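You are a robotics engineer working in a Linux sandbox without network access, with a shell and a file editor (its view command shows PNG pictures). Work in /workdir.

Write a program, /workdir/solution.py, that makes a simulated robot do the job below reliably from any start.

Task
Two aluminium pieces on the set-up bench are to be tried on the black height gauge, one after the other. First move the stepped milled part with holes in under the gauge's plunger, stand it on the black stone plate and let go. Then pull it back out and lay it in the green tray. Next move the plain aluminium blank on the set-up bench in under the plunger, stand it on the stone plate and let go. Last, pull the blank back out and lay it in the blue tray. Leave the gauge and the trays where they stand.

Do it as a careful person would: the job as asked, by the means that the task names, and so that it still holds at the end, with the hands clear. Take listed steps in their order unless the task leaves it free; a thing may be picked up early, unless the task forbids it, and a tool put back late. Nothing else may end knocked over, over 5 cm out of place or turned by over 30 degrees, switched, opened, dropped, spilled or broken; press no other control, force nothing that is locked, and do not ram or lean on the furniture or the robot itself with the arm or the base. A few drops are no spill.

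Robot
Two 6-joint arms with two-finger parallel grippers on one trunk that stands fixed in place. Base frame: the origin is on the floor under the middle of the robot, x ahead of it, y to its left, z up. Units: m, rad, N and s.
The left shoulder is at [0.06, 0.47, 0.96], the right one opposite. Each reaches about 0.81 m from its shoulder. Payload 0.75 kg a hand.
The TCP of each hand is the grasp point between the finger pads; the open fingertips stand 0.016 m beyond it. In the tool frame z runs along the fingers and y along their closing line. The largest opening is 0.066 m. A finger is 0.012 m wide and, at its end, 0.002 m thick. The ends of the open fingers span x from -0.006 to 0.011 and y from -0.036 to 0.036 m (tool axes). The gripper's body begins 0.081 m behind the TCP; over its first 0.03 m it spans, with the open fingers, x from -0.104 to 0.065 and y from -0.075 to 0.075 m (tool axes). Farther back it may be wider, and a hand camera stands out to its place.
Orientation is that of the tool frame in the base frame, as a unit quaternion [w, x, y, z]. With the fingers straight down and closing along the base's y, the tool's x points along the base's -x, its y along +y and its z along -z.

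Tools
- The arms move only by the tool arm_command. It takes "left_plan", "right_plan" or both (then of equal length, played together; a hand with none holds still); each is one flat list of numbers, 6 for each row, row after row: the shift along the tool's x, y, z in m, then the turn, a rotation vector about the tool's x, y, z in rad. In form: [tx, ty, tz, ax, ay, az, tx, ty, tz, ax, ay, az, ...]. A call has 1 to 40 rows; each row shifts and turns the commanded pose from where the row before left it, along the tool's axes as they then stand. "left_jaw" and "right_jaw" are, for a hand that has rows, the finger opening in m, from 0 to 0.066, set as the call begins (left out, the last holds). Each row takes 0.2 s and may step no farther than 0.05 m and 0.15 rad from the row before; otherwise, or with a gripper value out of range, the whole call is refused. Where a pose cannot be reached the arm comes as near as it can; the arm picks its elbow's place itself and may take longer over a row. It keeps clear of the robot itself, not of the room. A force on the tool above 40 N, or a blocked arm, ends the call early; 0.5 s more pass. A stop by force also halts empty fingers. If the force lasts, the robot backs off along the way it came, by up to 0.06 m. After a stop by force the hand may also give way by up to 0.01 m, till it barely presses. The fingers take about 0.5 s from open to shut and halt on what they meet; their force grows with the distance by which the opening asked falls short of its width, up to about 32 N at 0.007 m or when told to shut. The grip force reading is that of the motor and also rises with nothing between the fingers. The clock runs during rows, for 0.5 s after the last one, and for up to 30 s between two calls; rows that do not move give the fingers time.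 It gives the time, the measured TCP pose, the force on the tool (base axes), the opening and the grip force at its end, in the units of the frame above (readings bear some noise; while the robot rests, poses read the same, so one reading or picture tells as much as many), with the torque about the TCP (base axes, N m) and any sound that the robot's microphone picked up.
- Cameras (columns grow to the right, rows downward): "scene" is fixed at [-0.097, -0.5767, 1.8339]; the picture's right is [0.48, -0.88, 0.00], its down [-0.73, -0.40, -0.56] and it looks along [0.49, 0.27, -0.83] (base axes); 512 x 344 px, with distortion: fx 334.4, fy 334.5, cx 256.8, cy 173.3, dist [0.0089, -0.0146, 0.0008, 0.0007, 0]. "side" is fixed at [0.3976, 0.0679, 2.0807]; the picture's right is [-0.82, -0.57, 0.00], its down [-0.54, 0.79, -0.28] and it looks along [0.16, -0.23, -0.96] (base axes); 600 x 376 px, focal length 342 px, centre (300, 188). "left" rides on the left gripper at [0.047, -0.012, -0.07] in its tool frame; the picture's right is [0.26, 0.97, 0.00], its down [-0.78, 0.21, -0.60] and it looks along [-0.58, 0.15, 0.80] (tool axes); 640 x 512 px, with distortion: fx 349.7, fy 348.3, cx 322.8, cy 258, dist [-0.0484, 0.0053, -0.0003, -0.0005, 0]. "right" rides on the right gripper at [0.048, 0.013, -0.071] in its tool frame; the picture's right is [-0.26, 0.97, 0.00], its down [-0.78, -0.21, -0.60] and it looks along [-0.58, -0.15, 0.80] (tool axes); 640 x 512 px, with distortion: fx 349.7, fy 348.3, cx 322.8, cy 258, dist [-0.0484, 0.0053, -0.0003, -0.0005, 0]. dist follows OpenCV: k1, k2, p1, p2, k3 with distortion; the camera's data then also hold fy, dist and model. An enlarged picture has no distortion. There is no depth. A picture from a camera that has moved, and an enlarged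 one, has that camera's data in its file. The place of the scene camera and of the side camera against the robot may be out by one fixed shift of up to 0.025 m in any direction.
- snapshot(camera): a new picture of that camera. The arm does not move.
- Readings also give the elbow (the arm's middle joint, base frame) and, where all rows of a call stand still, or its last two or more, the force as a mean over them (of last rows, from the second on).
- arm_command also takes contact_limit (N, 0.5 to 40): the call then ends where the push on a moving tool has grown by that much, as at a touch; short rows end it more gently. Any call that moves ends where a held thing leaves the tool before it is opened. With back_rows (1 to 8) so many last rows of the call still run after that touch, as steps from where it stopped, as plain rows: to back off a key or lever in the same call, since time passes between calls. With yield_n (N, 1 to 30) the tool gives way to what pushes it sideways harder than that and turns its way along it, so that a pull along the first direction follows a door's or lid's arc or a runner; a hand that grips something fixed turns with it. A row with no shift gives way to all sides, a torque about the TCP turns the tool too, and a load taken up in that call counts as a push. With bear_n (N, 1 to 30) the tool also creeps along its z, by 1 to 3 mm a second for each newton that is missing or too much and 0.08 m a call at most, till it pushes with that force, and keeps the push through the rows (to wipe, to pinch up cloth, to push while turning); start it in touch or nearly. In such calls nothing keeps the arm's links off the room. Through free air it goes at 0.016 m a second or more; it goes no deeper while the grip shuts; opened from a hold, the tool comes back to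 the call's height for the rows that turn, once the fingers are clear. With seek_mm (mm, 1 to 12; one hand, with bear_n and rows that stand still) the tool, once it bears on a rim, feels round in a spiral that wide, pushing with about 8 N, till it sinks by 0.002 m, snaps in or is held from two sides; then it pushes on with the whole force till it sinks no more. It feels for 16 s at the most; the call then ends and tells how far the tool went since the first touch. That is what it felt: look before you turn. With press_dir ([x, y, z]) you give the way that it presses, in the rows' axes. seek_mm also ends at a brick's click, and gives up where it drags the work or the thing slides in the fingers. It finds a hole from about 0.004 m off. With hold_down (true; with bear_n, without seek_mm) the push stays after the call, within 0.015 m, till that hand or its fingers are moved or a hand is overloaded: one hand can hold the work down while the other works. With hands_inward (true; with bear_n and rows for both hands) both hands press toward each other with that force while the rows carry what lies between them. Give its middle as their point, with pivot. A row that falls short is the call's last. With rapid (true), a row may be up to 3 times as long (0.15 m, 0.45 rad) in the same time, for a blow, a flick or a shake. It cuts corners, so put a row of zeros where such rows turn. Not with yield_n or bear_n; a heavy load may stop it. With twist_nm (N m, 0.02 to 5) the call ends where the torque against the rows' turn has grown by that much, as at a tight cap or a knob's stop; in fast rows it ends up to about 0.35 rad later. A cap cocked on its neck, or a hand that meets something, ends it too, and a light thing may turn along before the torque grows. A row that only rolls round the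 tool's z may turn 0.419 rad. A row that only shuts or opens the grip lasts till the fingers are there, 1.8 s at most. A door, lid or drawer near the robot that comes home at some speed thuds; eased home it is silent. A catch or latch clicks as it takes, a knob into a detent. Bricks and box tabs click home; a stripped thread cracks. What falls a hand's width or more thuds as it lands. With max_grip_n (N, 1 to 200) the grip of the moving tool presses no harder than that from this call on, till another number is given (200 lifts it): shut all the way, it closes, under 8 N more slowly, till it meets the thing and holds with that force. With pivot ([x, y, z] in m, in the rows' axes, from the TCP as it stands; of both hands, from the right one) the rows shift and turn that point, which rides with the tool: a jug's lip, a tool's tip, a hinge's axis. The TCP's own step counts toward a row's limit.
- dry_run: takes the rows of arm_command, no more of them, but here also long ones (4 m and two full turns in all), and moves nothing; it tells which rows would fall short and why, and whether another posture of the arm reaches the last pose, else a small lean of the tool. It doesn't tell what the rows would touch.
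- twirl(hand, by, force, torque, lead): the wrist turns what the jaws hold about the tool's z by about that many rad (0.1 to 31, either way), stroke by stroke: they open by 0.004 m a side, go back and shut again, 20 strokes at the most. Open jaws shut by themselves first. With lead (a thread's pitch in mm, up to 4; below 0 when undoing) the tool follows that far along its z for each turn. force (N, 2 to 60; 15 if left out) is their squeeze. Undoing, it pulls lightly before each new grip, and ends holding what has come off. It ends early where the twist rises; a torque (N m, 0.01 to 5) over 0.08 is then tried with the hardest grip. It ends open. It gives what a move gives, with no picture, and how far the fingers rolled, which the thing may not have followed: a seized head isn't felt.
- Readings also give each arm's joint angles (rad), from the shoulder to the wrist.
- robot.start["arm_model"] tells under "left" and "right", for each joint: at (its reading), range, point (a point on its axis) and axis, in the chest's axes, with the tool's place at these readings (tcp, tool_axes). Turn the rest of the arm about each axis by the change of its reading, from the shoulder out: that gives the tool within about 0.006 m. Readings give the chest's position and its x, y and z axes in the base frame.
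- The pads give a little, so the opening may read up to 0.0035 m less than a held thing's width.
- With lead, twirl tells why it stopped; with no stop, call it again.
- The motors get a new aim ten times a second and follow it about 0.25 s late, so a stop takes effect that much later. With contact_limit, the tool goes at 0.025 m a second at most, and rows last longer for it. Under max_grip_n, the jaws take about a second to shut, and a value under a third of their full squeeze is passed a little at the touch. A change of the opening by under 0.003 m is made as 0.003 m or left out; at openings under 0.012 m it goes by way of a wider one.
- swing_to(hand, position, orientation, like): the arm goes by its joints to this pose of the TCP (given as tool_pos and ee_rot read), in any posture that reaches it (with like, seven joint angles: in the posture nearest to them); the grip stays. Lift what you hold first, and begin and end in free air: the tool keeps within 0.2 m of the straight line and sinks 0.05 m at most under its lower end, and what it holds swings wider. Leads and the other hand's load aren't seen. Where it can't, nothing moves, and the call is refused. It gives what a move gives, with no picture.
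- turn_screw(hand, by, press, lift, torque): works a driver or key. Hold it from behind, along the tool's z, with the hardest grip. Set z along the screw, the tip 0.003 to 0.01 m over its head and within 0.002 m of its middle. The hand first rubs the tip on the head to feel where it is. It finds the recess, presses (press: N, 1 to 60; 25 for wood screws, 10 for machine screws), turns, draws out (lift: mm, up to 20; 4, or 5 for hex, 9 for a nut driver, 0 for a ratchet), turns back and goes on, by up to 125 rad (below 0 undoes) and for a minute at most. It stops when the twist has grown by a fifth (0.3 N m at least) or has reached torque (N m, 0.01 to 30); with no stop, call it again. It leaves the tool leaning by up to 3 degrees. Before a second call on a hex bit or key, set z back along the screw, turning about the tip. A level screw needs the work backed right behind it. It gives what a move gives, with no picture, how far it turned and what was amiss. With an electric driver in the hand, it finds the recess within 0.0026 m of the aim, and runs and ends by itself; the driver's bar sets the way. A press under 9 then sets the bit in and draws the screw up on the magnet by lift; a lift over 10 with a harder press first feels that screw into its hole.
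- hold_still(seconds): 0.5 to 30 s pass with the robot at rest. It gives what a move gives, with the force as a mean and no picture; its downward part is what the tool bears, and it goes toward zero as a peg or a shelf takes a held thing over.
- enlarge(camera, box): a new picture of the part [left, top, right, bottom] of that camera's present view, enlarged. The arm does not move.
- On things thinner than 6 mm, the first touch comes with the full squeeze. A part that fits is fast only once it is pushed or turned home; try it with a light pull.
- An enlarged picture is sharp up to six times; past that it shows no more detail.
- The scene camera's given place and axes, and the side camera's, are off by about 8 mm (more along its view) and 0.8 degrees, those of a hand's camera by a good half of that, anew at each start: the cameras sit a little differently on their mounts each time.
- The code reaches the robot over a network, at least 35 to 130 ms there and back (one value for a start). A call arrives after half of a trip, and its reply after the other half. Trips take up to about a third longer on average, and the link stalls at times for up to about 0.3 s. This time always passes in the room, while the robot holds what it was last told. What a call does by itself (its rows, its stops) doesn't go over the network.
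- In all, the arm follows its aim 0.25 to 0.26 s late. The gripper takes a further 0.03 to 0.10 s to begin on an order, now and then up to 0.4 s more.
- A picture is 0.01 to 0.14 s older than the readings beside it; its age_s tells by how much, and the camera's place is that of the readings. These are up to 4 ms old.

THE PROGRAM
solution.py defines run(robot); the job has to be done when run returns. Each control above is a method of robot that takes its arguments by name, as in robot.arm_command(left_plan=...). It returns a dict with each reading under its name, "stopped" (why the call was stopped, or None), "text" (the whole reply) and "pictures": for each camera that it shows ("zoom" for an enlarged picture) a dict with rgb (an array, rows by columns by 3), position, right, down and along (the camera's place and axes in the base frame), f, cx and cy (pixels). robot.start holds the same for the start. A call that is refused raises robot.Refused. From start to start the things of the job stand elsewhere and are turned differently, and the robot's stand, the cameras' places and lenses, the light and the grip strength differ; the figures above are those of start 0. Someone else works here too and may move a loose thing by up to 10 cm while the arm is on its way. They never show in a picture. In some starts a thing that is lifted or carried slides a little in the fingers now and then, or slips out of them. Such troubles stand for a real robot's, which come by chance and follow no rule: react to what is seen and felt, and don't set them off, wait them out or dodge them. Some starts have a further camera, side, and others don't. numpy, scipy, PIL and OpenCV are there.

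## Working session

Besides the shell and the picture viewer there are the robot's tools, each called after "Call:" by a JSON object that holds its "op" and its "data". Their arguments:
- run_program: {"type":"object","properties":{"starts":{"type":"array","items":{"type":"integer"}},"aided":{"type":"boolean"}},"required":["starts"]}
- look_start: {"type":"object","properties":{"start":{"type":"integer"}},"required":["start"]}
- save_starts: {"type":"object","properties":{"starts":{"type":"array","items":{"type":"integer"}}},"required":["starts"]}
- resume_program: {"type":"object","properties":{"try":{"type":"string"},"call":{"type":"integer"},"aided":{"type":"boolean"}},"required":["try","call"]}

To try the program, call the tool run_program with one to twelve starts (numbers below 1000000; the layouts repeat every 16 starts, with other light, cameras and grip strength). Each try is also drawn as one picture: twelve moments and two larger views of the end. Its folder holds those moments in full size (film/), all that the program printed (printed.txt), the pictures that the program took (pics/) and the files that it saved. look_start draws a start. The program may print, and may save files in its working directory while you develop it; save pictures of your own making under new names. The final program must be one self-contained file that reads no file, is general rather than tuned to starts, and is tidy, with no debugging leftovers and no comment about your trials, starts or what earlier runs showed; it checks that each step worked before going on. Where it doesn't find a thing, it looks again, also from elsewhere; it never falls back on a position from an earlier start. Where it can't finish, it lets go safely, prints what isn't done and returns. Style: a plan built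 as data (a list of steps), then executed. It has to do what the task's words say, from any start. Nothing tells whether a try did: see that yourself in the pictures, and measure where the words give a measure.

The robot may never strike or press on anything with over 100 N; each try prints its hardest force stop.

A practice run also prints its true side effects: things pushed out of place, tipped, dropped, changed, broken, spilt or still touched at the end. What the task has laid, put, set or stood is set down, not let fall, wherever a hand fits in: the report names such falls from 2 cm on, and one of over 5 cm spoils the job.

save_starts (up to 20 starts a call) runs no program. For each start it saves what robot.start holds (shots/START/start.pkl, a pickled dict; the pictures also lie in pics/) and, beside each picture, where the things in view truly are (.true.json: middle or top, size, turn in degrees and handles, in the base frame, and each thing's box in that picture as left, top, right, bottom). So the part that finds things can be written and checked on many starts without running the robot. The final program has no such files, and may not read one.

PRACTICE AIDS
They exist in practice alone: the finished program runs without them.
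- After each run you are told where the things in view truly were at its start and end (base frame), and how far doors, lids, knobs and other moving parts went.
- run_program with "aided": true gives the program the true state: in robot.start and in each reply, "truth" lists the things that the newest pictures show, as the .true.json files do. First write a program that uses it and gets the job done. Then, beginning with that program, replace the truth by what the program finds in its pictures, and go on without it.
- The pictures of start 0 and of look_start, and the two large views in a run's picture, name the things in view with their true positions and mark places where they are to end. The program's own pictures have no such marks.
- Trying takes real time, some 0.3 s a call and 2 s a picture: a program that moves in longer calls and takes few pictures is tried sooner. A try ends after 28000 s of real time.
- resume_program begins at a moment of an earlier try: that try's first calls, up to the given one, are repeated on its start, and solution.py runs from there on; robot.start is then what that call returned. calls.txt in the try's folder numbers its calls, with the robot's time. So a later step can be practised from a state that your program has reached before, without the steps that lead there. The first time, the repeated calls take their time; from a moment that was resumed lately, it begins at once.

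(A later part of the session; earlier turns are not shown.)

```bash
cd /workdir && ls && wc -l src/* && cat mk.sh && cat src/a_geometry.py src/b_shapes.py
```

```text
an1.py
an2.py
an3.py
an4.py
an5.py
cal.pkl
cl.py
dev.py
drop.py
ed.py
ev.py
evs.sh
f1.py
f2.py
f3.py
f4.py
f5.py
f6.py
f7.py
kin.py
m2.py
meas.py
mk.sh
mkx.py
o1.txt
o2.txt
old
old2
old3
oldcases.py
p1.py
p2.py
p3.py
p4.py
pics
pv.py
replay.py
runs
shots
show.py
solution.py
src
start0
summ.py
t1.py
t10.py
t11.py
t12.py
t2.py
t3.py
t4.py
t5.py
t6.py
t7.py
t8.py
t9.py
v
v1.py
vc.py
vd.py
vf.py
vg.py
vh.py
vk.py
vm.py
vo.py
vp.py
vs.py
vt.py
x.txt
x2.txt
   147 src/a_geometry.py
   236 src/b_shapes.py
   238 src/c_vision.py
   171 src/d_map.py
    16 src/e1.py
    24 src/e2.py
   183 src/e_arm.py
   291 src/f_plan.py
   526 src/g_job.py
    55 src/x0.py
    81 src/x1.py
    95 src/x2.py
   113 src/z_dev.py
  2176 total
#!/bin/sh
# ./mk.sh [final] | ./mk.sh until N | ./mk.sh resume RUN STEP [UNTIL]
cd /workdir; cat src/[a-w]_*.py > solution.py; [ "$1" = final ] || cat src/z_dev.py >> solution.py
[ "$1" = until ] && echo "_UNTIL=$2" >> solution.py
[ "$1" = resume ] && { d=$(ls -d /workdir/runs/$2*); echo "_RESUME=('$d',$3); _UNTIL=${4:-99}" >> solution.py; python3 -c "import pickle;print('call',pickle.load(open('$d/states.pkl','rb'))[$3][0])"; }
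[ -f extra.py ] && [ "$1" != final ] && cat extra.py >> solution.py
python3 -c "import ast;ast.parse(open('solution.py').read())"; wc -l solution.py
"""Try two aluminium pieces on the height gauge, one after the other, and lay each in its tray.

The things are found by fitting their shapes to the edges in the pictures, and the same fits show where the hands
truly are. The plunger hangs lower than the pieces are tall, so each piece is first stood on the stone plate beside
it, and then slid in while the other hand holds the plunger up.
"""
from collections import namedtuple

import cv2
import numpy as np
from scipy.linalg import block_diag
from scipy.spatial.transform import Rotation

# --------------------------------------------------------------------------
# Frames: 4 x 4 matrices, singly or in stacks
# --------------------------------------------------------------------------

AHEAD, LEFT, UP = np.eye(3)
DEGREE = np.pi / 180
inverse = np.linalg.inv


def frame(rotation=np.eye(3), position=np.zeros(3)):
    result = np.zeros(np.broadcast_shapes(np.shape(rotation)[:-2], np.shape(position)[:-1]) + (4, 4))
    result[..., :3, :3], result[..., :3, 3], result[..., 3, 3] = rotation, position, 1.0
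    return result


def turn_vector(rotation):
    return Rotation.from_matrix(rotation).as_rotvec()


def turn(axis, angle):
    across = np.cross(np.eye(3), axis)
    angle = np.asarray(angle)[..., None, None]
    return np.eye(3) + np.sin(angle) * across + (1 - np.cos(angle)) * (across @ across)


def apply(pose, points):
    moved = np.atleast_2d(points) @ np.swapaxes(pose[..., :3, :3], -1, -2) + pose[..., None, :3, 3]
    return moved[..., 0, :] if np.ndim(points) == 1 else moved


def shifted(pose, shift):
    return frame(pose[..., :3, :3], pose[..., :3, 3] + shift)


def backed(pose, distance):
    """The tool's pose drawn back along its fingers."""
    return shifted(pose, -distance * pose[..., :3, 2])


def nudged(pose, change):
    """The pose shifted by the first three numbers of change, and turned on the spot by the last three."""
    rotation = Rotation.from_rotvec(change[..., 3:]).as_matrix()
    return frame(rotation @ pose[..., :3, :3], pose[..., :3, 3] + change[..., :3])


def difference(pose, origin):
    """The change that nudges origin onto pose."""
    rotation = pose[..., :3, :3] @ np.swapaxes(origin[..., :3, :3], -1, -2)
    return np.concatenate([pose[..., :3, 3] - origin[..., :3, 3], turn_vector(rotation)], axis=-1)


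def partway(start, end, share):
    return nudged(start, share * difference(end, start))


def separation(pose, origin, radius=0.1):
    """About how far a point that is radius away from a pose moves between the two."""
    change = difference(pose, origin)
    return np.linalg.norm(np.r_[change[:3], change[3:] * radius])


def level(heading):
    return turn(UP, heading)[..., 0]


def bearing(vector):
    return np.arctan2(vector[..., 1], vector[..., 0])


def tilt_of(pose):
    return np.arccos(np.clip(pose[..., 2, 2], -1.0, 1.0))


def wrapped(angle, period=2 * np.pi):
    return (angle + period / 2) % period - period / 2


def upright(position, yaw):
    return frame(turn(UP, yaw), position)


def tool_pose(position, heading, dip):
    """Fingers pointing along heading and down by dip, closing on a level line."""
    return frame(turn(UP, heading) @ turn(LEFT, np.pi / 2 + dip), position)


def straight(start, end, step):
    """Evenly spaced poses on the straight way from start to end, both included."""
    count = int(separation(end, start, 0.2) / step) + 2
    return partway(start, end, np.linspace(0, 1, count)[:, None])


def combinations(*values):
    return [column.ravel() for column in np.meshgrid(*values, indexing="ij")]


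def span(low, high, step):
    return np.arange(low, high + step / 2, step)


class Chain:
    """Kinematics of one arm. Its joints: waist, lean, bend of the elbow, and roll, pitch and twist of the wrist."""

    def __init__(self, model, chest):
        shoulder, elbow, wrist = (np.array(model["point"][i]) for i in (1, 3, 5))
        self.shoulder = shoulder + chest
        self.upper = np.linalg.norm(elbow - shoulder)
        self.fore = np.linalg.norm(wrist - elbow)
        self.hand = np.linalg.norm(model["tcp"] - wrist)

    def pose(self, joints):
        waist, lean, bend, roll, pitch, twist = np.moveaxis(joints, -1, 0)
        upper = turn(UP, waist) @ turn(LEFT, lean)
        fore = upper @ turn(LEFT, bend)
        hand = fore @ turn(UP, roll) @ turn(LEFT, pitch) @ turn(UP, twist)
        return frame(hand, self.shoulder + (upper * self.upper + fore * self.fore + hand * self.hand)[..., 2])

    def joints(self, pose, least_bend=0.0):
        """Joints for a pose, elbow up; out of reach, those that stretch toward it with the least bend."""
        wrist = backed(pose, self.hand)[..., :3, 3] - self.shoulder
        cosine = ((wrist ** 2).sum(-1) - self.upper ** 2 - self.fore ** 2) / (2 * self.upper * self.fore)
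        waist, bend = bearing(wrist), np.arccos(np.clip(cosine, -1.0, np.cos(least_bend)))
        lean = (np.arctan2(np.hypot(wrist[..., 0], wrist[..., 1]), wrist[..., 2])
                - np.arctan2(self.fore * np.sin(bend), self.upper + self.fore * np.cos(bend)))
        rest = turn(LEFT, -lean - bend) @ turn(UP, -waist) @ pose[..., :3, :3]
        return np.stack([waist, lean, bend, bearing(rest[..., 2]), np.arccos(np.clip(rest[..., 2, 2], -1.0, 1.0)),
                         np.arctan2(rest[..., 2, 1], -rest[..., 2, 0])], axis=-1)

    def leant(self, joints, lean):
        """The joints with at least that lean; the hand keeps its height and its attitude, and moves outward."""
        old, new, slope = joints[..., 1], np.maximum(joints[..., 1], lean), joints[..., 1] + joints[..., 2]
        rise = np.clip(np.cos(slope) + (np.cos(old) - np.cos(new)) * self.upper / self.fore, -1.0, 1.0)
        out = self.upper * (np.sin(new) - np.sin(old)) + self.fore * (np.sin(np.arccos(rise)) - np.sin(slope))
        return self.joints(shifted(self.pose(joints), out[..., None] * level(joints[..., 0])))


# --------------------------------------------------------------------------
# Shapes of the things
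# --------------------------------------------------------------------------

BENCH = 0.85
TRAY_FLOOR = 0.004
PLATE_TOP = 0.04
PLUNGER_TIP = 0.07
KNOB_HEIGHT, KNOB_WIDTH = 0.292, 0.024
OPEN = 0.066
PAD = frame(position=(0.004, 0.0, 0.01))  # where the fingers touch what they grip, in the tool frame


def box(x, y, z):
    """A box between the given (low, high) bounds, as centre, half size and corner radius."""
    bounds = np.array([x, y, z], float)
    return np.r_[bounds.mean(1), np.ptp(bounds, axis=1) / 2, 0.0]


def block(width, length, bottom, top):
    return box((-length / 2, length / 2), (-width / 2, width / 2), (bottom, top))


def post(x, y, radius, bottom, top):
    return np.array([x, y, (bottom + top) / 2, radius, radius, (top - bottom) / 2, radius])


def distance_to(solids, points, limit=0.04):
    """How far each point is from the nearest of the solids, up to a limit; below zero inside."""
    result = np.full(points.shape[:-1], limit)
    x, y, z = np.moveaxis(points, -1, 0).copy()
    for cx, cy, cz, hx, hy, hz, radius in solids:
        near = (np.abs(x - cx) < hx + limit) & (np.abs(y - cy) < hy + limit) & (np.abs(z - cz) < hz + limit)
        side = corner_distance(np.abs(x[near] - cx) - hx + radius, np.abs(y[near] - cy) - hy + radius) - radius
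        result[near] = np.minimum(result[near], corner_distance(side, np.abs(z[near] - cz) - hz))
    return result


def corner_distance(a, b):
    return np.hypot(np.maximum(a, 0), np.maximum(b, 0)) + np.minimum(np.maximum(a, b), 0)


def edge(start, end, spacing, faces=np.zeros(6), radius=0.0):
    """Rows for short bits of an edge: place, extent, the normals of the faces there, and an outline's offset."""
    count = max(1, round(np.linalg.norm(end - start) / spacing))
    step = (end - start) / count
    return [np.r_[start + step * (i + 0.5), step, np.ravel(faces), radius] for i in range(count)]


def edges_of(solids, spacing, trim=0.0):
    rows, axes = [], np.eye(3)
    for solid in solids:
        centre, half, radius = solid[:3], solid[3:6], solid[6]
        for along in range(3):
            run = axes[along] * (half[along] - trim)
            if radius == 0 and half[along] > trim + 0.002:
                for a, b in ((1, 1), (1, -1), (-1, 1), (-1, -1)):
                    faces = a * axes[along - 1], b * axes[along - 2]
                    middle = centre + (faces[0] + faces[1]) * half
                    rows += edge(middle - run, middle + run, spacing, faces)
        if radius:
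            run = UP * half[2]
            for side in (radius, -radius):
                rows += edge(centre - run, centre + run, spacing, radius=side)
    return np.array(rows)


def outline(solids, spacing):
    """Points along the edges of boxes, with their corners."""
    edges = edges_of(solids, spacing)
    ends = np.vstack([edges[:, :3] + side * edges[:, 3:6] for side in (-0.5, 0.5)])
    return np.unique(ends.round(5), axis=0)


class Body:
    """A rigid thing: solids to keep clear of, edges to find it by, and its pose, with the origin at its foot."""

    yaws = span(-90, 80, 10) * DEGREE
    colour = None
    fallen = False  # whether it has been let fall and not seen since

    def __init__(self, name, solids, edges=np.zeros((0, 13)), pose=None):
        self.name, self.solids, self.pose = name, np.array(solids), pose
        self.edges = edges[distance_to(self.solids, edges[:, :3]) + np.abs(edges[:, 12]) > -0.001]

    @property
    def place(self):
        return self.pose[:3, 3]

    @property
    def yaw(self):
        return bearing(self.pose[:, 0])

    @property
    def is_tilted(self):
        return tilt_of(self.pose) > 0.001

    def local(self, points):
        return apply(inverse(self.pose), points)

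    def distance(self, points):
        return distance_to(self.solids, self.local(points))

    def doubt(self, shift, angle):
        """Doubts about the six numbers of its pose. What stands upright can only have moved on its level."""
        return np.repeat([shift, angle], 3) * (1 if self.is_tilted else np.array([1, 1, 0, 0, 0, 1]))

    def adjust(self, change):
        self.pose = nudged(self.pose, change)


class Piece(Body):
    """A work piece, long along its x; the last of its solids is the one to grip.

    tipping is how it can raise the plunger by itself, coming from the side, tipped on a long edge of its foot. Each
    stage gives the degrees that it leans toward the plunger, the millimetres that the nearer edge of its top is beyond
    the plunger, and the millimetres that it is lifted off the plate.
    """

    def __init__(self, name, solids, tipping):
        super().__init__(name, solids, edges_of(solids, 0.005))
        self.tipping = tipping
        self.length, self.width = 2 * self.solids[-1, 3:5]
        self.height = self.solids[-1, 2] + self.solids[-1, 5]
        masses = 2700 * np.prod(2 * self.solids[:, 3:6], axis=1)
        self.mass, self.middle = masses.sum(), masses @ self.solids[:, :3] / masses.sum()
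        self.points = outline(self.solids[np.unique([0, len(solids) - 1])], 0.012)
        self.raised = np.maximum(self.points, (-1.0, -1.0, 0.016))  # the same, clear of what the piece stands on

    def lean(self, pose):
        """How far the piece is from standing, at that pose. A plain block stands either way up."""
        return np.abs(wrapped(tilt_of(pose), np.pi)) if len(self.solids) == 1 else tilt_of(pose)


def milled_part():
    """It leans away, so that its flange takes up the plunger, which then rides along its side and over its edge."""
    lugs = [box((side * 0.0295, side * 0.038), (-0.0155, 0.0155), (0.0065, 0.0135)) for side in (1, -1)]
    return Piece("milled part", [block(0.05, 0.08, 0.0, 0.0065), *lugs, block(0.028, 0.055, 0.0065, 0.038)],
                 [(0, -12, 0), (-30, -16, 0), (-60, -18, 7), (-60, -3, 7), (-45, 3, 7), (-24, 11, 7)])


def blank():
    """It leans toward the plunger till the edge of its top passes under the tip, and is then lifted against that."""
    return Piece("blank", [block(0.05, 0.08, 0.0, 0.04)], [(0, -15, 0), (26, -15, 0), (50, -13, 0), (50, 5, 0),
                                                           (50, 9, 12), (50, 22, 8), (48, 23, 0), (25, 27, 0)])


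class Stand(Body):
    """A thing to stand pieces on; the first of its solids bears them."""

    def margin(self, points):
        """How far inside the bearing face the points lie, seen from above."""
        return (self.solids[0, 3:5] - np.abs(self.local(points)[..., :2] - self.solids[0, :2])).min(-1)

    def height_under(self, points):
        """The height of its foot, rim and all, under each of the points; zero beside it."""
        foot = self.solids[self.solids[:, 2] < PLATE_TOP]
        over = (np.abs(self.local(points)[..., None, :2] - foot[:, :2]) < foot[:, 3:5]).all(-1)
        return (over * (BENCH + foot[:, 2] + foot[:, 5])).max(-1)


class Tray(Stand):
    """A tray; colour is the channel that outshines the others."""

    yaws = span(-90, 85, 5) * DEGREE

    def __init__(self, name, colour):
        walls = [box((-0.124, 0.124), (side * 0.107, side * 0.114), (0.0, 0.021)) for side in (1, -1)]
        walls += [box((side * 0.117, side * 0.124), (-0.114, 0.114), (0.0, 0.021)) for side in (1, -1)]
        edges = edges_of([block(0.229, 0.249, 0.0, 0.021)], 0.01, trim=0.012)
        super().__init__(name, [block(0.214, 0.234, 0.0, TRAY_FLOOR), *walls], edges)
        self.colour = colour


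class Gauge(Stand):
    """The height gauge. Its origin lies under the plunger, and y runs from there to the column."""

    yaws = span(-30, 30, 6) * DEGREE

    def __init__(self):
        plate = box((-0.075, 0.075), (-0.065, 0.135), (0.0, PLATE_TOP))
        head = box((-0.029, 0.029), (-0.0145, 0.0145), (0.181, 0.2505))
        arm = box((-0.018, 0.018), (0.0145, 0.124), (0.204, 0.2345))
        column, aerial = post(0.0, 0.106, 0.014, PLATE_TOP, 0.29), post(0.024, 0.008, 0.0025, 0.251, 0.275)
        clamp = box((-0.045, -0.018), (0.096, 0.116), (0.21, 0.23))
        button = box((-0.007, 0.007), (-0.021, -0.0145), (0.187, 0.201))
        plunger = [post(0.0, 0.0, 0.004, PLUNGER_TIP, 0.181), post(0.0, 0.0, 0.004, 0.251, 0.273),
                   post(0.0, 0.0, KNOB_WIDTH / 2, KNOB_HEIGHT - 0.009, KNOB_HEIGHT + 0.009)]
        edges = np.vstack([edges_of([plate, column, aerial, *plunger], 0.007), edges_of([head, arm], 0.007, 0.006)])
        super().__init__("gauge", [plate, head, arm, column, aerial, clamp, button, *plunger], edges)


def finger_corners(gap, side):
    """Corners of a finger in the tool frame: the tip, the blade 56 mm behind it, the root, and the blade's window."""
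    corners = np.array([(-0.0008, 0.0, 0.016), (0.0092, 0.0, 0.016), (0.0092, 0.0017, 0.016),
                        (-0.0191, 0.0046, -0.04), (0.0206, 0.0046, -0.04), (0.0206, 0.0252, -0.04),
                        (-0.028, 0.006, -0.066), (0.02, 0.006, -0.058),
                        (0.0034, 0.0015, -0.0022), (0.0112, 0.0046, -0.04), (-0.0092, 0.0046, -0.04)])
    return (corners + LEFT * gap / 2) * (1, side, 1)


def finger_edges(gap, pairs, spacing):
    fingers = [finger_corners(gap, side) for side in (1, -1)]
    return np.vstack([edge(corners[a], corners[b], spacing) for corners in fingers for a, b in pairs])


def hand_solids(side):
    """The finger rail, the bracket above it, the camera below it, and the gripper's body, in the tool frame."""
    camera = 0.0125 if side == "right" else -0.0125
    return [box((-0.03, 0.03), (-0.075, 0.075), (-0.111, -0.081)),
            box((-0.104, -0.03), (-0.021, 0.021), (-0.12, -0.096)),
            box((0.046, 0.066), (camera - 0.01, camera + 0.01), (-0.09, -0.063)),
            box((-0.04, 0.04), (-0.035, 0.035), (-0.22, -0.111))]


def hand_points(side, gap):
    """Points all over a hand, to measure its room by."""
    solids = hand_solids(side)
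    blades = finger_edges(gap, ((0, 3), (1, 4), (2, 5), (3, 6), (0, 5)), 0.009)[:, :3]
    corners = [finger_corners(gap, side) for side in (1, -1)]
    return np.vstack([outline(solids[:3], 0.012), outline(solids[3:], 0.03), blades, *corners])


def hand_body(side, gap, pose):
    """A hand as a thing that the other hand has to keep clear of."""
    tips = box((-0.008, 0.013), (-gap / 2 - 0.012, gap / 2 + 0.012), (-0.012, 0.016))
    blades = box((-0.02, 0.021), (-gap / 2 - 0.025, gap / 2 + 0.025), (-0.081, -0.012))
    return Body(side + " hand", [*hand_solids(side), tips, blades], pose=pose)


def seen_fingers(side, gap):
    """The fingers, with the edges that their own camera sees."""
    edges = finger_edges(gap, ((0, 1), (0, 3), (1, 4), (2, 5), (8, 9), (8, 10)), 0.003)
    return Body("fingers", hand_solids(side)[:1], edges)
```

```bash
cd /workdir && cat src/c_vision.py src/d_map.py
```

```text
# --------------------------------------------------------------------------
# Finding shapes in pictures by their edges
# --------------------------------------------------------------------------

def camera_pose(picture):
    axes = np.column_stack([picture["right"], picture["down"], picture["along"]])
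    return frame(Rotation.from_matrix(axes).as_matrix(), picture["position"])


def look_up(image, pixels):
    table = np.ascontiguousarray(pixels, np.float32).reshape(-1, *pixels.shape[-2:])
    return cv2.remap(image, table, None, cv2.INTER_LINEAR).reshape(pixels.shape[:-1] + image.shape[2:])


class View:
    """A picture freed of distortion, the run of its edges, the eye that took it, and the camera's supposed pose."""

    def __init__(self, picture, eye, pose, scale=1.0):
        self.eye, self.pose, self.screens = eye, pose, {}
        square = np.array([[picture["f"], 0, picture["cx"]], [0, picture["f"], picture["cy"]], [0, 0, 1]])
        lens = np.array([square[0], [0, picture.get("fy", picture["f"]), picture["cy"]], square[2]])
        rgb = cv2.undistort(picture["rgb"], lens, np.array(picture.get("dist", np.zeros(5))), None, square)
        rgb = cv2.resize(rgb.astype(np.float32), None, fx=scale, fy=scale, interpolation=cv2.INTER_AREA)
        self.focal = picture["f"] * scale
        self.centre = ((lens[:2, 2] + 0.5) * scale - 0.5).astype(np.float32)
        self.image = cv2.GaussianBlur(rgb, (0, 0), 0.9)
        self.free = np.zeros(rgb.shape[:2], np.float32)
        self.free[4:-4, 4:-4] = 1.0
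        detail = self.image - cv2.GaussianBlur(self.image, (0, 0), 4.0) * 0.5
        dx, dy = (cv2.Sobel(detail, cv2.CV_32F, i, 1 - i, scale=0.125) for i in (1, 0))
        xx, yy, xy = (cv2.GaussianBlur((a * b).mean(2), (0, 0), 1.2) for a, b in ((dx, dx), (dy, dy), (dx, dy)))
        self.noise = max(float(np.sqrt(np.percentile(xx + yy, 30))), 0.1)
        self.grain = np.dstack([xx - yy, 2 * xy]) / (xx + yy + (2.5 * self.noise) ** 2)[..., None]

    def pixels(self, points):
        seen = apply(inverse(self.pose), points)
        return seen[..., :2] / np.maximum(seen[..., 2:], 0.005) * self.focal + self.centre

    def shows(self, points):
        return look_up(self.free, self.pixels(points)) > 0.9

    def coloured(self, points, channel):
        """Where the picture has a strong colour of that channel at the points."""
        rgb = look_up(self.image, self.pixels(points))
        return (rgb.argmax(-1) == channel) & (rgb[..., channel] > 1.25 * rgb[..., 0] + 5)

    def cover(self, points, margin=3):
        """Leave the part of the picture behind these points out of account."""
        hull = cv2.convexHull(self.pixels(points).astype(np.int32))
        cv2.fillConvexPoly(self.free, hull, 0.0)
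        cv2.polylines(self.free, [hull], True, 0.0, 2 * margin)

    def draw(self, edges, poses):
        """Pixel, normal, length and depth of each bit of edge, for poses given in the camera's frame."""
        edges, poses = edges.astype(np.float32), poses.astype(np.float32)
        x, y, z = np.moveaxis(poses[:, :3, :3] @ edges[:, :3].T + poses[:, :3, 3:], 1, 0)
        dx, dy, dz = np.moveaxis(poses[:, :3, :3] @ edges[:, 3:6].T, 1, 0)
        eye = -np.einsum("nij,ni->nj", poses[:, :3, :3], poses[:, :3, 3])
        faces = [eye @ face.T >= (edges[:, :3] * face).sum(1) for face in (edges[:, 6:9], edges[:, 9:12])]
        shown = (faces[0] | faces[1]) & (z > 0.02)
        z = np.maximum(z, 0.02)
        nx, ny = y / z * dz - dy, dx - x / z * dz
        length = np.hypot(nx, ny) + 1e-9
        nx, ny = nx / length, ny / length
        scale = self.focal / z
        offset = edges[:, 12] * np.sqrt(1 + ((nx * x + ny * y) / z) ** 2)
        pixel = np.dstack([(x + nx * offset) * scale, (y + ny * offset) * scale]) + self.centre
        return pixel, np.dstack([nx, ny]), length * scale * shown, z

    def agreement(self, grain, pixel, normal):
        """1 where the picture has an edge across the normal, -1 where it has one along it."""
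        found = look_up(grain, pixel)
        nx, ny = normal[..., 0], normal[..., 1]
        return found[..., 0] * (nx * nx - ny * ny) + found[..., 1] * 2 * nx * ny

    def rough_scores(self, edges, poses, blur, balanced=False):
        """How well the edges lie along the picture's, for each pose. Balanced, those along each axis count alike."""
        grain = cv2.GaussianBlur(self.grain * self.free[..., None], (0, 0), blur)
        edges = edges[::len(edges) // 110 + 1]
        groups = (edges[:, 3:6] != 0 if balanced else np.ones((len(edges), 1))).astype(np.float32)
        scores = []
        for batch in np.array_split(poses, len(poses) // 1000 + 1):
            pixel, normal, length, _ = self.draw(edges, batch)
            length = np.minimum(length, 20.0)
            scores.append((self.agreement(grain, pixel, normal) * length @ groups / (length @ groups + 10)).mean(1))
        return np.concatenate(scores)

    def nearest_edges(self, pixel, normal, reach):
        """For each pixel, how far along its normal the likeliest edge lies, and how clear that edge is."""
        across = np.arange(-reach - 2, reach + 3)
        spots = pixel[:, None] + across[:, None] * normal[:, None]
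        along = normal[:, None, ::-1] * (1, -1)
        profile = np.mean([look_up(self.image, spots + along * k) for k in (-4, -2, 0, 2, 4)], axis=0)
        slope = np.sqrt(((profile[:, 2:] - profile[:, :-2]) ** 2).mean(2)) / 2
        before, here, after = slope[:, :-2], slope[:, 1:-1], slope[:, 2:]
        agreement = np.maximum(self.agreement(self.grain, spots[:, 2:-2], normal[:, None]), 0)
        clear = (here >= before) * (here > after) * np.sqrt(agreement) * here / (here + 3 * self.noise)
        best = np.argmax(clear * np.exp(-(across[2:-2] / reach) ** 2), axis=1)
        pick = np.arange(len(pixel)), best
        fraction = (after - before)[pick] / (2 * (2 * here - before - after)[pick] + 1e-6)
        return best - reach + np.clip(fraction, -0.5, 0.5), clear[pick]


def hidden(points, eye, placed, margin):
    """Which of the points lie behind a solid of the placed bodies (a dict of their poses)."""
    result = np.zeros(len(points), bool)
    for body, pose in placed.items():
        start, end = apply(inverse(pose), points)[:, None], apply(inverse(pose), eye)
        half = body.solids[:, 3:6] - 0.15 * body.solids[:, 6:] - 0.0007
        way = end - start + 1e-9
        low, high = ((body.solids[:, :3] + side * half - start) / way for side in (-1, 1))
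        enter, leave = np.minimum(low, high).max(2), np.maximum(low, high).min(2)
        result |= ((enter < leave) & (enter > 0) & (enter < 1)
                   & (enter * np.linalg.norm(way, axis=2) > margin[:, None])).any(1)
    return result


def shown_edges(view, camera, placed, body):
    """The bits of a body's edges that are in plain view: rows, world points, pixels, normals, lengths, depths."""
    pixel, normal, length, depth = (part[0] for part in view.draw(body.edges, (inverse(camera) @ placed[body])[None]))
    points = apply(placed[body], body.edges[:, :3])
    keep = (length > 0.5) & (look_up(view.free, pixel) > 0.9)
    keep[keep] = ~hidden(points[keep], camera[:3, 3], {**placed, **view.screens}, 1.5 * np.abs(body.edges[keep, 12]))
    return [part[keep] for part in (body.edges, points, pixel, normal, np.minimum(length, 20.0), depth)]


def support(view, camera, placed, body):
    """How many pixels of a body's edges should show, and how well the picture bears them out, from 0 to 1.

    A piece is marked down for a side that is missing, and for being mostly out of sight.
    """
    edges, _, pixel, normal, length, _ = shown_edges(view, camera, placed, body)
    if len(edges) == 0:
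        return 0.0, 0.0
    miss, clear = view.nearest_edges(pixel, normal, 2)
    found = np.minimum(clear / 0.4, 1.0) * np.exp(-(miss / 2.0) ** 2)
    if not isinstance(body, Piece):
        return length.sum(), found @ length / max(length.sum(), 250.0)
    found = (found + np.clip(view.agreement(view.grain, pixel, normal) / 0.8, -1.0, 1.0)) / 2
    whole = np.minimum(view.draw(body.edges, (inverse(camera) @ placed[body])[None])[2], 20.0).sum()
    sides = [(edges[:, 3 + axis] != 0) & (edges[:, 1 - axis] * sign > 0) for axis in (0, 1) for sign in (1, -1)]
    corners = [(edges[:, 5] != 0) & (edges[:, :2] * (x, y) > 0).all(1) for x in (1, -1) for y in (1, -1)]
    sides, corners = ([part for part in parts if length[part].sum() > 20] for parts in (sides, corners))
    shares = [np.average(found[part], weights=length[part]) for part in sides + corners * (len(sides) < 3)]
    weakest = min(shares) if len(shares) > 2 else 0.0
    in_sight = min(1.0, length.sum() / whole / 0.55)
    return length.sum(), (0.75 * np.average(found, weights=length) + 0.25 * weakest) * in_sight


Fit = namedtuple("Fit", "view camera placed change spread quality overall strain")


def refine(view, prior, camera, placed, reaches=(6, 5, 4, 3, 2, 2)):
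    """Draw the camera and the bodies onto the picture's edges, sought within so many pixels, round by round.

    prior is the covariance of six numbers by which the camera may be off the view's pose, and six for each body.
    """
    firmness, first = inverse(prior), placed
    change = np.r_[difference(camera, view.pose), np.zeros(6 * len(placed))]
    for reach in reaches:
        matrix, vector = firmness.copy(), -firmness @ change
        for i, body in enumerate(placed):
            _, points, pixel, normal, length, depth = shown_edges(view, camera, placed, body)
            if len(points) == 0:
                continue
            miss, clear = view.nearest_edges(pixel, normal, reach)
            slant = -((pixel - view.centre) * normal).sum(1)
            pull = np.c_[normal * view.focal, slant] / depth[:, None] @ camera[:3, :3].T
            slopes = np.c_[-pull, -np.cross(points - camera[:3, 3], pull),
                           pull, np.cross(points - placed[body][:3, 3], pull)]
            weight = clear * length / 25 / (1 + (miss / (0.5 * reach)) ** 2) / (0.4 * reach) ** 2
            rows = np.r_[:6, 6 + 6 * i:12 + 6 * i]
            matrix[np.ix_(rows, rows)] += slopes.T @ (slopes * weight[:, None])
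            vector[rows] += slopes.T @ (miss * weight)
        change = change + np.linalg.solve(matrix, vector)
        camera = nudged(view.pose, change[:6])
        placed = {body: nudged(first[body], part) for body, part in zip(first, change[6:].reshape(-1, 6))}
    lengths, shares = np.array([support(view, camera, placed, body) for body in placed]).reshape(-1, 2).T
    return Fit(view, camera, placed, change, inverse(matrix), dict(zip(placed, shares)),
               shares @ lengths / max(lengths.sum(), 100.0), 0.004 * change @ firmness @ change)


def distinct(view, edges, poses, scores, count):
    """Indices of the best poses, leaving out those that look like a better one."""
    order = np.argsort(-scores)[:400]
    pixel = view.draw(edges[::len(edges) // 20 + 1], poses[order])[0]
    chosen = []
    for i in range(len(order)):
        if len(chosen) < count and all(np.abs(pixel[i] - pixel[k]).mean() > 5 for k in chosen):
            chosen.append(i)
    return order[chosen]


def homed(scores, start, changes):
    """The pose near start that does best by scores(poses, blur), in two rounds of the changes."""
    for share, blur in ((1.0, 3.0), (0.4, 2.0)):
        near = nudged(start, changes * share)
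        start = near[np.argmax(scores(near, blur))]
    return start


def find_camera(view, prior, placed):
    """The best fit of the camera to the placed bodies, sought all over its doubt against the first of them."""
    def scores(cameras, blur):
        return view.rough_scores(edges, inverse(cameras), blur)

    fits = [refine(view, prior, view.pose, placed, (*wide, 4, 3, 2, 2)) for wide in ((), (10, 8, 6, 5))]
    rows = [np.zeros((0, 13))]
    for body, pose in placed.items():
        edges, points = shown_edges(view, view.pose, placed, body)[:2]
        rows.append(np.c_[points, edges[:, 3:6] @ pose[:3, :3].T, np.zeros((len(edges), 6)), edges[:, 12]])
    edges = np.vstack(rows)
    if len(edges) >= 15:
        relative = np.eye(6, len(prior))
        relative[:3, 6:9] = -np.eye(3)
        changes = np.random.default_rng(0).multivariate_normal(np.zeros(6), relative @ prior @ relative.T, 30000)
        cameras = nudged(view.pose, changes)
        for start in cameras[distinct(view, edges, inverse(cameras), scores(cameras, 4.0), 6)]:
            fits.append(refine(view, prior, homed(scores, start, changes[:1500] * 0.4), placed))
    return max(fits, key=lambda fit: fit.overall - fit.strain)


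def find_body(looks, placed, body, poses, doubt):
    """Likely places of one more body, within that doubt of one of the poses; for each, a fit to each of the looks.

    A look is a view, the prior for it and the placed bodies, and the pose of its camera.
    """
    def scores(guesses, blur):
        return sum(view.rough_scores(body.edges, inverse(camera) @ guesses, blur, len(looks) > 1)
                   for view, _, camera in looks)

    spread = np.diag((8 * doubt + 1e-5) ** 2)
    changes = np.random.default_rng(0).normal(size=(150 * np.count_nonzero(doubt), 6)) * doubt
    best = distinct(looks[-1][0], body.edges, inverse(looks[-1][2]) @ poses, scores(poses, 2.5), 10)
    return [[refine(view, block_diag(prior, spread), camera, {**placed, body: start}) for view, prior, camera in looks]
            for start in (homed(scores, start, changes) for start in poses[best])]


# --------------------------------------------------------------------------
# The map: where the things, the cameras and the hands truly are
# --------------------------------------------------------------------------

SEEN, SURE = 0.5, 0.66  # how well a picture has to bear a body out
LEVEL_STEP = np.array([0.003, 0.003, 0.0, 0.0, 0.0, 0.06])  # about how far the nearest upright guess is off


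def merit(fit, body):
    """How believable a fit of the body is."""
    return fit.quality[body] - fit.strain


class Map:
    """One Kalman filter over the places of the bodies and the errors of the eyes, which are cameras and arms."""

    def __init__(self, bodies):
        self.bodies, self.rows, self.spread = bodies, {}, np.zeros((0, 0))
        self.misses = {body: [] for body in bodies}  # where a close look has not found it

    def loosen(self, part, doubt, keep=0.0):
        """Keep only that share of the part's old doubt and its ties to the others, and add a new doubt."""
        if part not in self.rows:
            self.rows[part] = len(self.spread) + np.arange(len(doubt))
            self.spread = np.pad(self.spread, (0, len(doubt)))
        rows = self.rows[part]
        self.spread[:, rows] *= keep
        self.spread.T[:, rows] *= keep
        self.spread[rows, rows] += np.square(doubt)

    def placed(self, but=None):
        return {body: body.pose for body in self.bodies if body.pose is not None and body is not but}

    def prior(self, view, placed):
        """How the camera and the bodies hang on the filter's numbers, and the covariance that this gives them."""
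        slopes = np.zeros((6 + 6 * len(placed), len(self.spread)))
        slopes[:6, self.rows[view.eye]] = view.eye.slopes()
        for i, body in enumerate(placed):
            slopes[6 + 6 * i + np.arange(6), self.rows[body]] = 1.0
        noise = np.r_[[0.0007] * 3, [0.002] * 3, [0.0006, 0.0006, 1e-5, 1e-5, 1e-5, 0.004] * len(placed)]
        return slopes, slopes @ self.spread @ slopes.T + np.diag(noise ** 2)

    def learn(self, fit):
        slopes, prior = self.prior(fit.view, fit.placed)
        gain = self.spread @ slopes.T @ inverse(prior)
        self.spread -= gain @ (prior - fit.spread) @ gain.T
        self.spread = (self.spread + self.spread.T) / 2
        for part, rows in self.rows.items():
            part.adjust(gain[rows] @ fit.change)

    def fit(self, view, placed):
        return find_camera(view, self.prior(view, placed)[1], placed)

    def look(self, view, body):
        """A view made ready for seeking the body: its camera is fitted to the other bodies."""
        others = self.placed(but=body)
        known = self.fit(view, others)
        return view, self.prior(view, others)[1], known.camera if known.overall > SEEN else view.pose

    def search(self, view, body, centre, radius):
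        """The best fit of the body, upright within radius of centre; None if the view shows no place for it."""
        poses = self.standing(view, body, centre, radius)
        found = find_body([self.look(view, body)], self.placed(but=body), body, poses, LEVEL_STEP) if len(poses) else []
        return max((fits[0] for fits in found), key=lambda fit: merit(fit, body), default=None)

    def search_fallen(self, looks, piece, radius):
        """Adopt the pose of a piece, any way up, that all the looks bear out best; say whether there is one."""
        def belief(fits):
            return np.mean([merit(fit, piece) for fit in fits]) - 0.07 * (tilt_of(fits[0].placed[piece]) > 0.001)

        guesses = ((self.standing(looks[-1][0], piece, piece.place, radius), LEVEL_STEP),
                   (self.tumbled(piece, piece.place, radius), np.repeat([0.003, 0.09], 3)))
        found = [fits for poses, step in guesses if len(poses)
                 for fits in find_body(looks, self.placed(but=piece), piece, poses, step)]
        best = max(found, key=belief)
        if belief(best) > 0.45:
            self.adopt(best[-1], piece)
        return belief(best) > 0.45

    def adopt(self, fit, body):
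        """Put the body where a search has found it."""
        body.pose = fit.placed[body]
        self.loosen(body, body.doubt(0.1, 0.5))
        placed = self.placed()
        self.learn(refine(fit.view, self.prior(fit.view, placed)[1], fit.camera, placed, (3, 2, 2)))

    def sight(self, view, body, radius, enough=SEEN):
        """Look for the body in a view, first where it should be and then within radius; learn from it if it shows."""
        fit = self.fit(view, {body: body.pose, **self.placed(but=body)})
        if merit(fit, body) < SURE and not body.is_tilted:
            other = self.search(view, body, body.place, radius)
            if other and merit(other, body) > max(merit(fit, body) + 0.05, SEEN):
                self.adopt(other, body)
                return True
        if merit(fit, body) > enough:
            self.learn(fit)
        return merit(fit, body) > enough

    def floor(self, points):
        """The height of the bench, or of the tray or plate that lies on it, under each of the points."""
        heights = np.full(np.shape(points)[:-1], BENCH)
        for stand in self.placed():
            if isinstance(stand, Stand):
                heights = np.maximum(heights, stand.height_under(points))
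        return heights

    def tumbled(self, piece, centre, radius):
        """Poses of a piece any way up within radius of centre, let down so that they rest on two sides."""
        cells, steps = span(-0.16, 0.16, 0.002), span(-radius, radius, 0.007)
        ground = self.floor(centre + np.stack(np.meshgrid(cells, cells, 0.0), -1)[:, :, 0]).astype(np.float32)
        spots, sides = np.column_stack(combinations(steps, steps)), level(span(0, 315, 45) * DEGREE)
        poses = []
        for attitude in frame(Rotation.random(4000, 0).as_matrix()) @ frame(position=-piece.middle):
            points = apply(attitude, piece.points)
            points = points[points[:, 2] < 0.008]
            rises = look_up(ground, (spots[:, None] + points[:, :2] - cells[0]) / 0.002) - points[:, 2]
            touching = rises > rises.max(1, keepdims=True) - 0.007
            steady = (touching @ (points @ sides.T > 0).astype(np.float32)).all(1)
            poses.append(shifted(attitude, np.c_[spots + centre[:2], rises.max(1) - 0.002][steady]))
        return np.concatenate(poses)

    def standing(self, view, body, centre, radius):
        """Upright poses that the body could have, in view and within reach of the job."""
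        steps = span(-radius, radius, 0.005 if isinstance(body, Piece) else 0.007)
        spots = np.column_stack(combinations(centre[0] + steps, centre[1] + steps, BENCH))
        if isinstance(body, Piece):
            spots[:, 2] = self.floor(spots)
        keep = view.shows(spots + UP * 0.02) & (np.abs(spots[:, :2] - (0.64, -0.08)) < (0.17, 0.77)).all(1)
        for other in self.placed(but=body):
            keep &= other.distance(spots + UP * 0.016) > 0.014
        for miss in self.misses[body] if isinstance(view.eye, FixedCamera) else []:
            keep &= np.linalg.norm(spots - miss, axis=1) > 0.025
        if body.colour is not None:
            ring = level(span(0, 315, 45) * DEGREE) * 0.08
            keep &= view.coloured(spots[:, None] + ring, body.colour).mean(1) > 0.6
        return upright(spots[keep, None], body.yaws + (0.0 if body.pose is None else body.yaw)).reshape(-1, 4, 4)


class FixedCamera:
    """A camera that stands in the room, a little off its given place."""

    DOUBT = np.array([0.015] * 3 + [0.012] * 3)

    def __init__(self, robot, name, chart):
        self.robot, self.name = robot, name
        self.picture = robot.start["pictures"][name]
        self.pose = camera_pose(self.picture)
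        chart.loosen(self, self.DOUBT)

    def slopes(self):
        return np.eye(6)

    def adjust(self, change):
        self.pose = nudged(self.pose, change)

    def enlarged(self, centre, radius):
        """An enlarged picture of what lies within radius of centre; None if that is out of sight."""
        x, y, depth = apply(inverse(self.pose), centre)
        size = np.array(self.picture["rgb"].shape[1::-1])
        pixel = np.array([x, y]) / depth * self.picture["f"] + (self.picture["cx"], self.picture["cy"])
        if depth < 0.1 or np.any(np.abs(pixel - size / 2) > size / 2 + 0.5 * radius / depth * self.picture["f"]):
            return None
        half = size / size[1] * np.clip(radius / depth * self.picture["f"], size[1] / 12, size[1] / 2)
        pixel = np.clip(pixel, half, size - half)
        corners = np.r_[pixel - half, pixel + half].round().astype(int).tolist()
        return self.robot.enlarge(camera=self.name, box=corners)["pictures"]["zoom"]

    def view(self, picture):
        return View(picture, self, self.pose)
```

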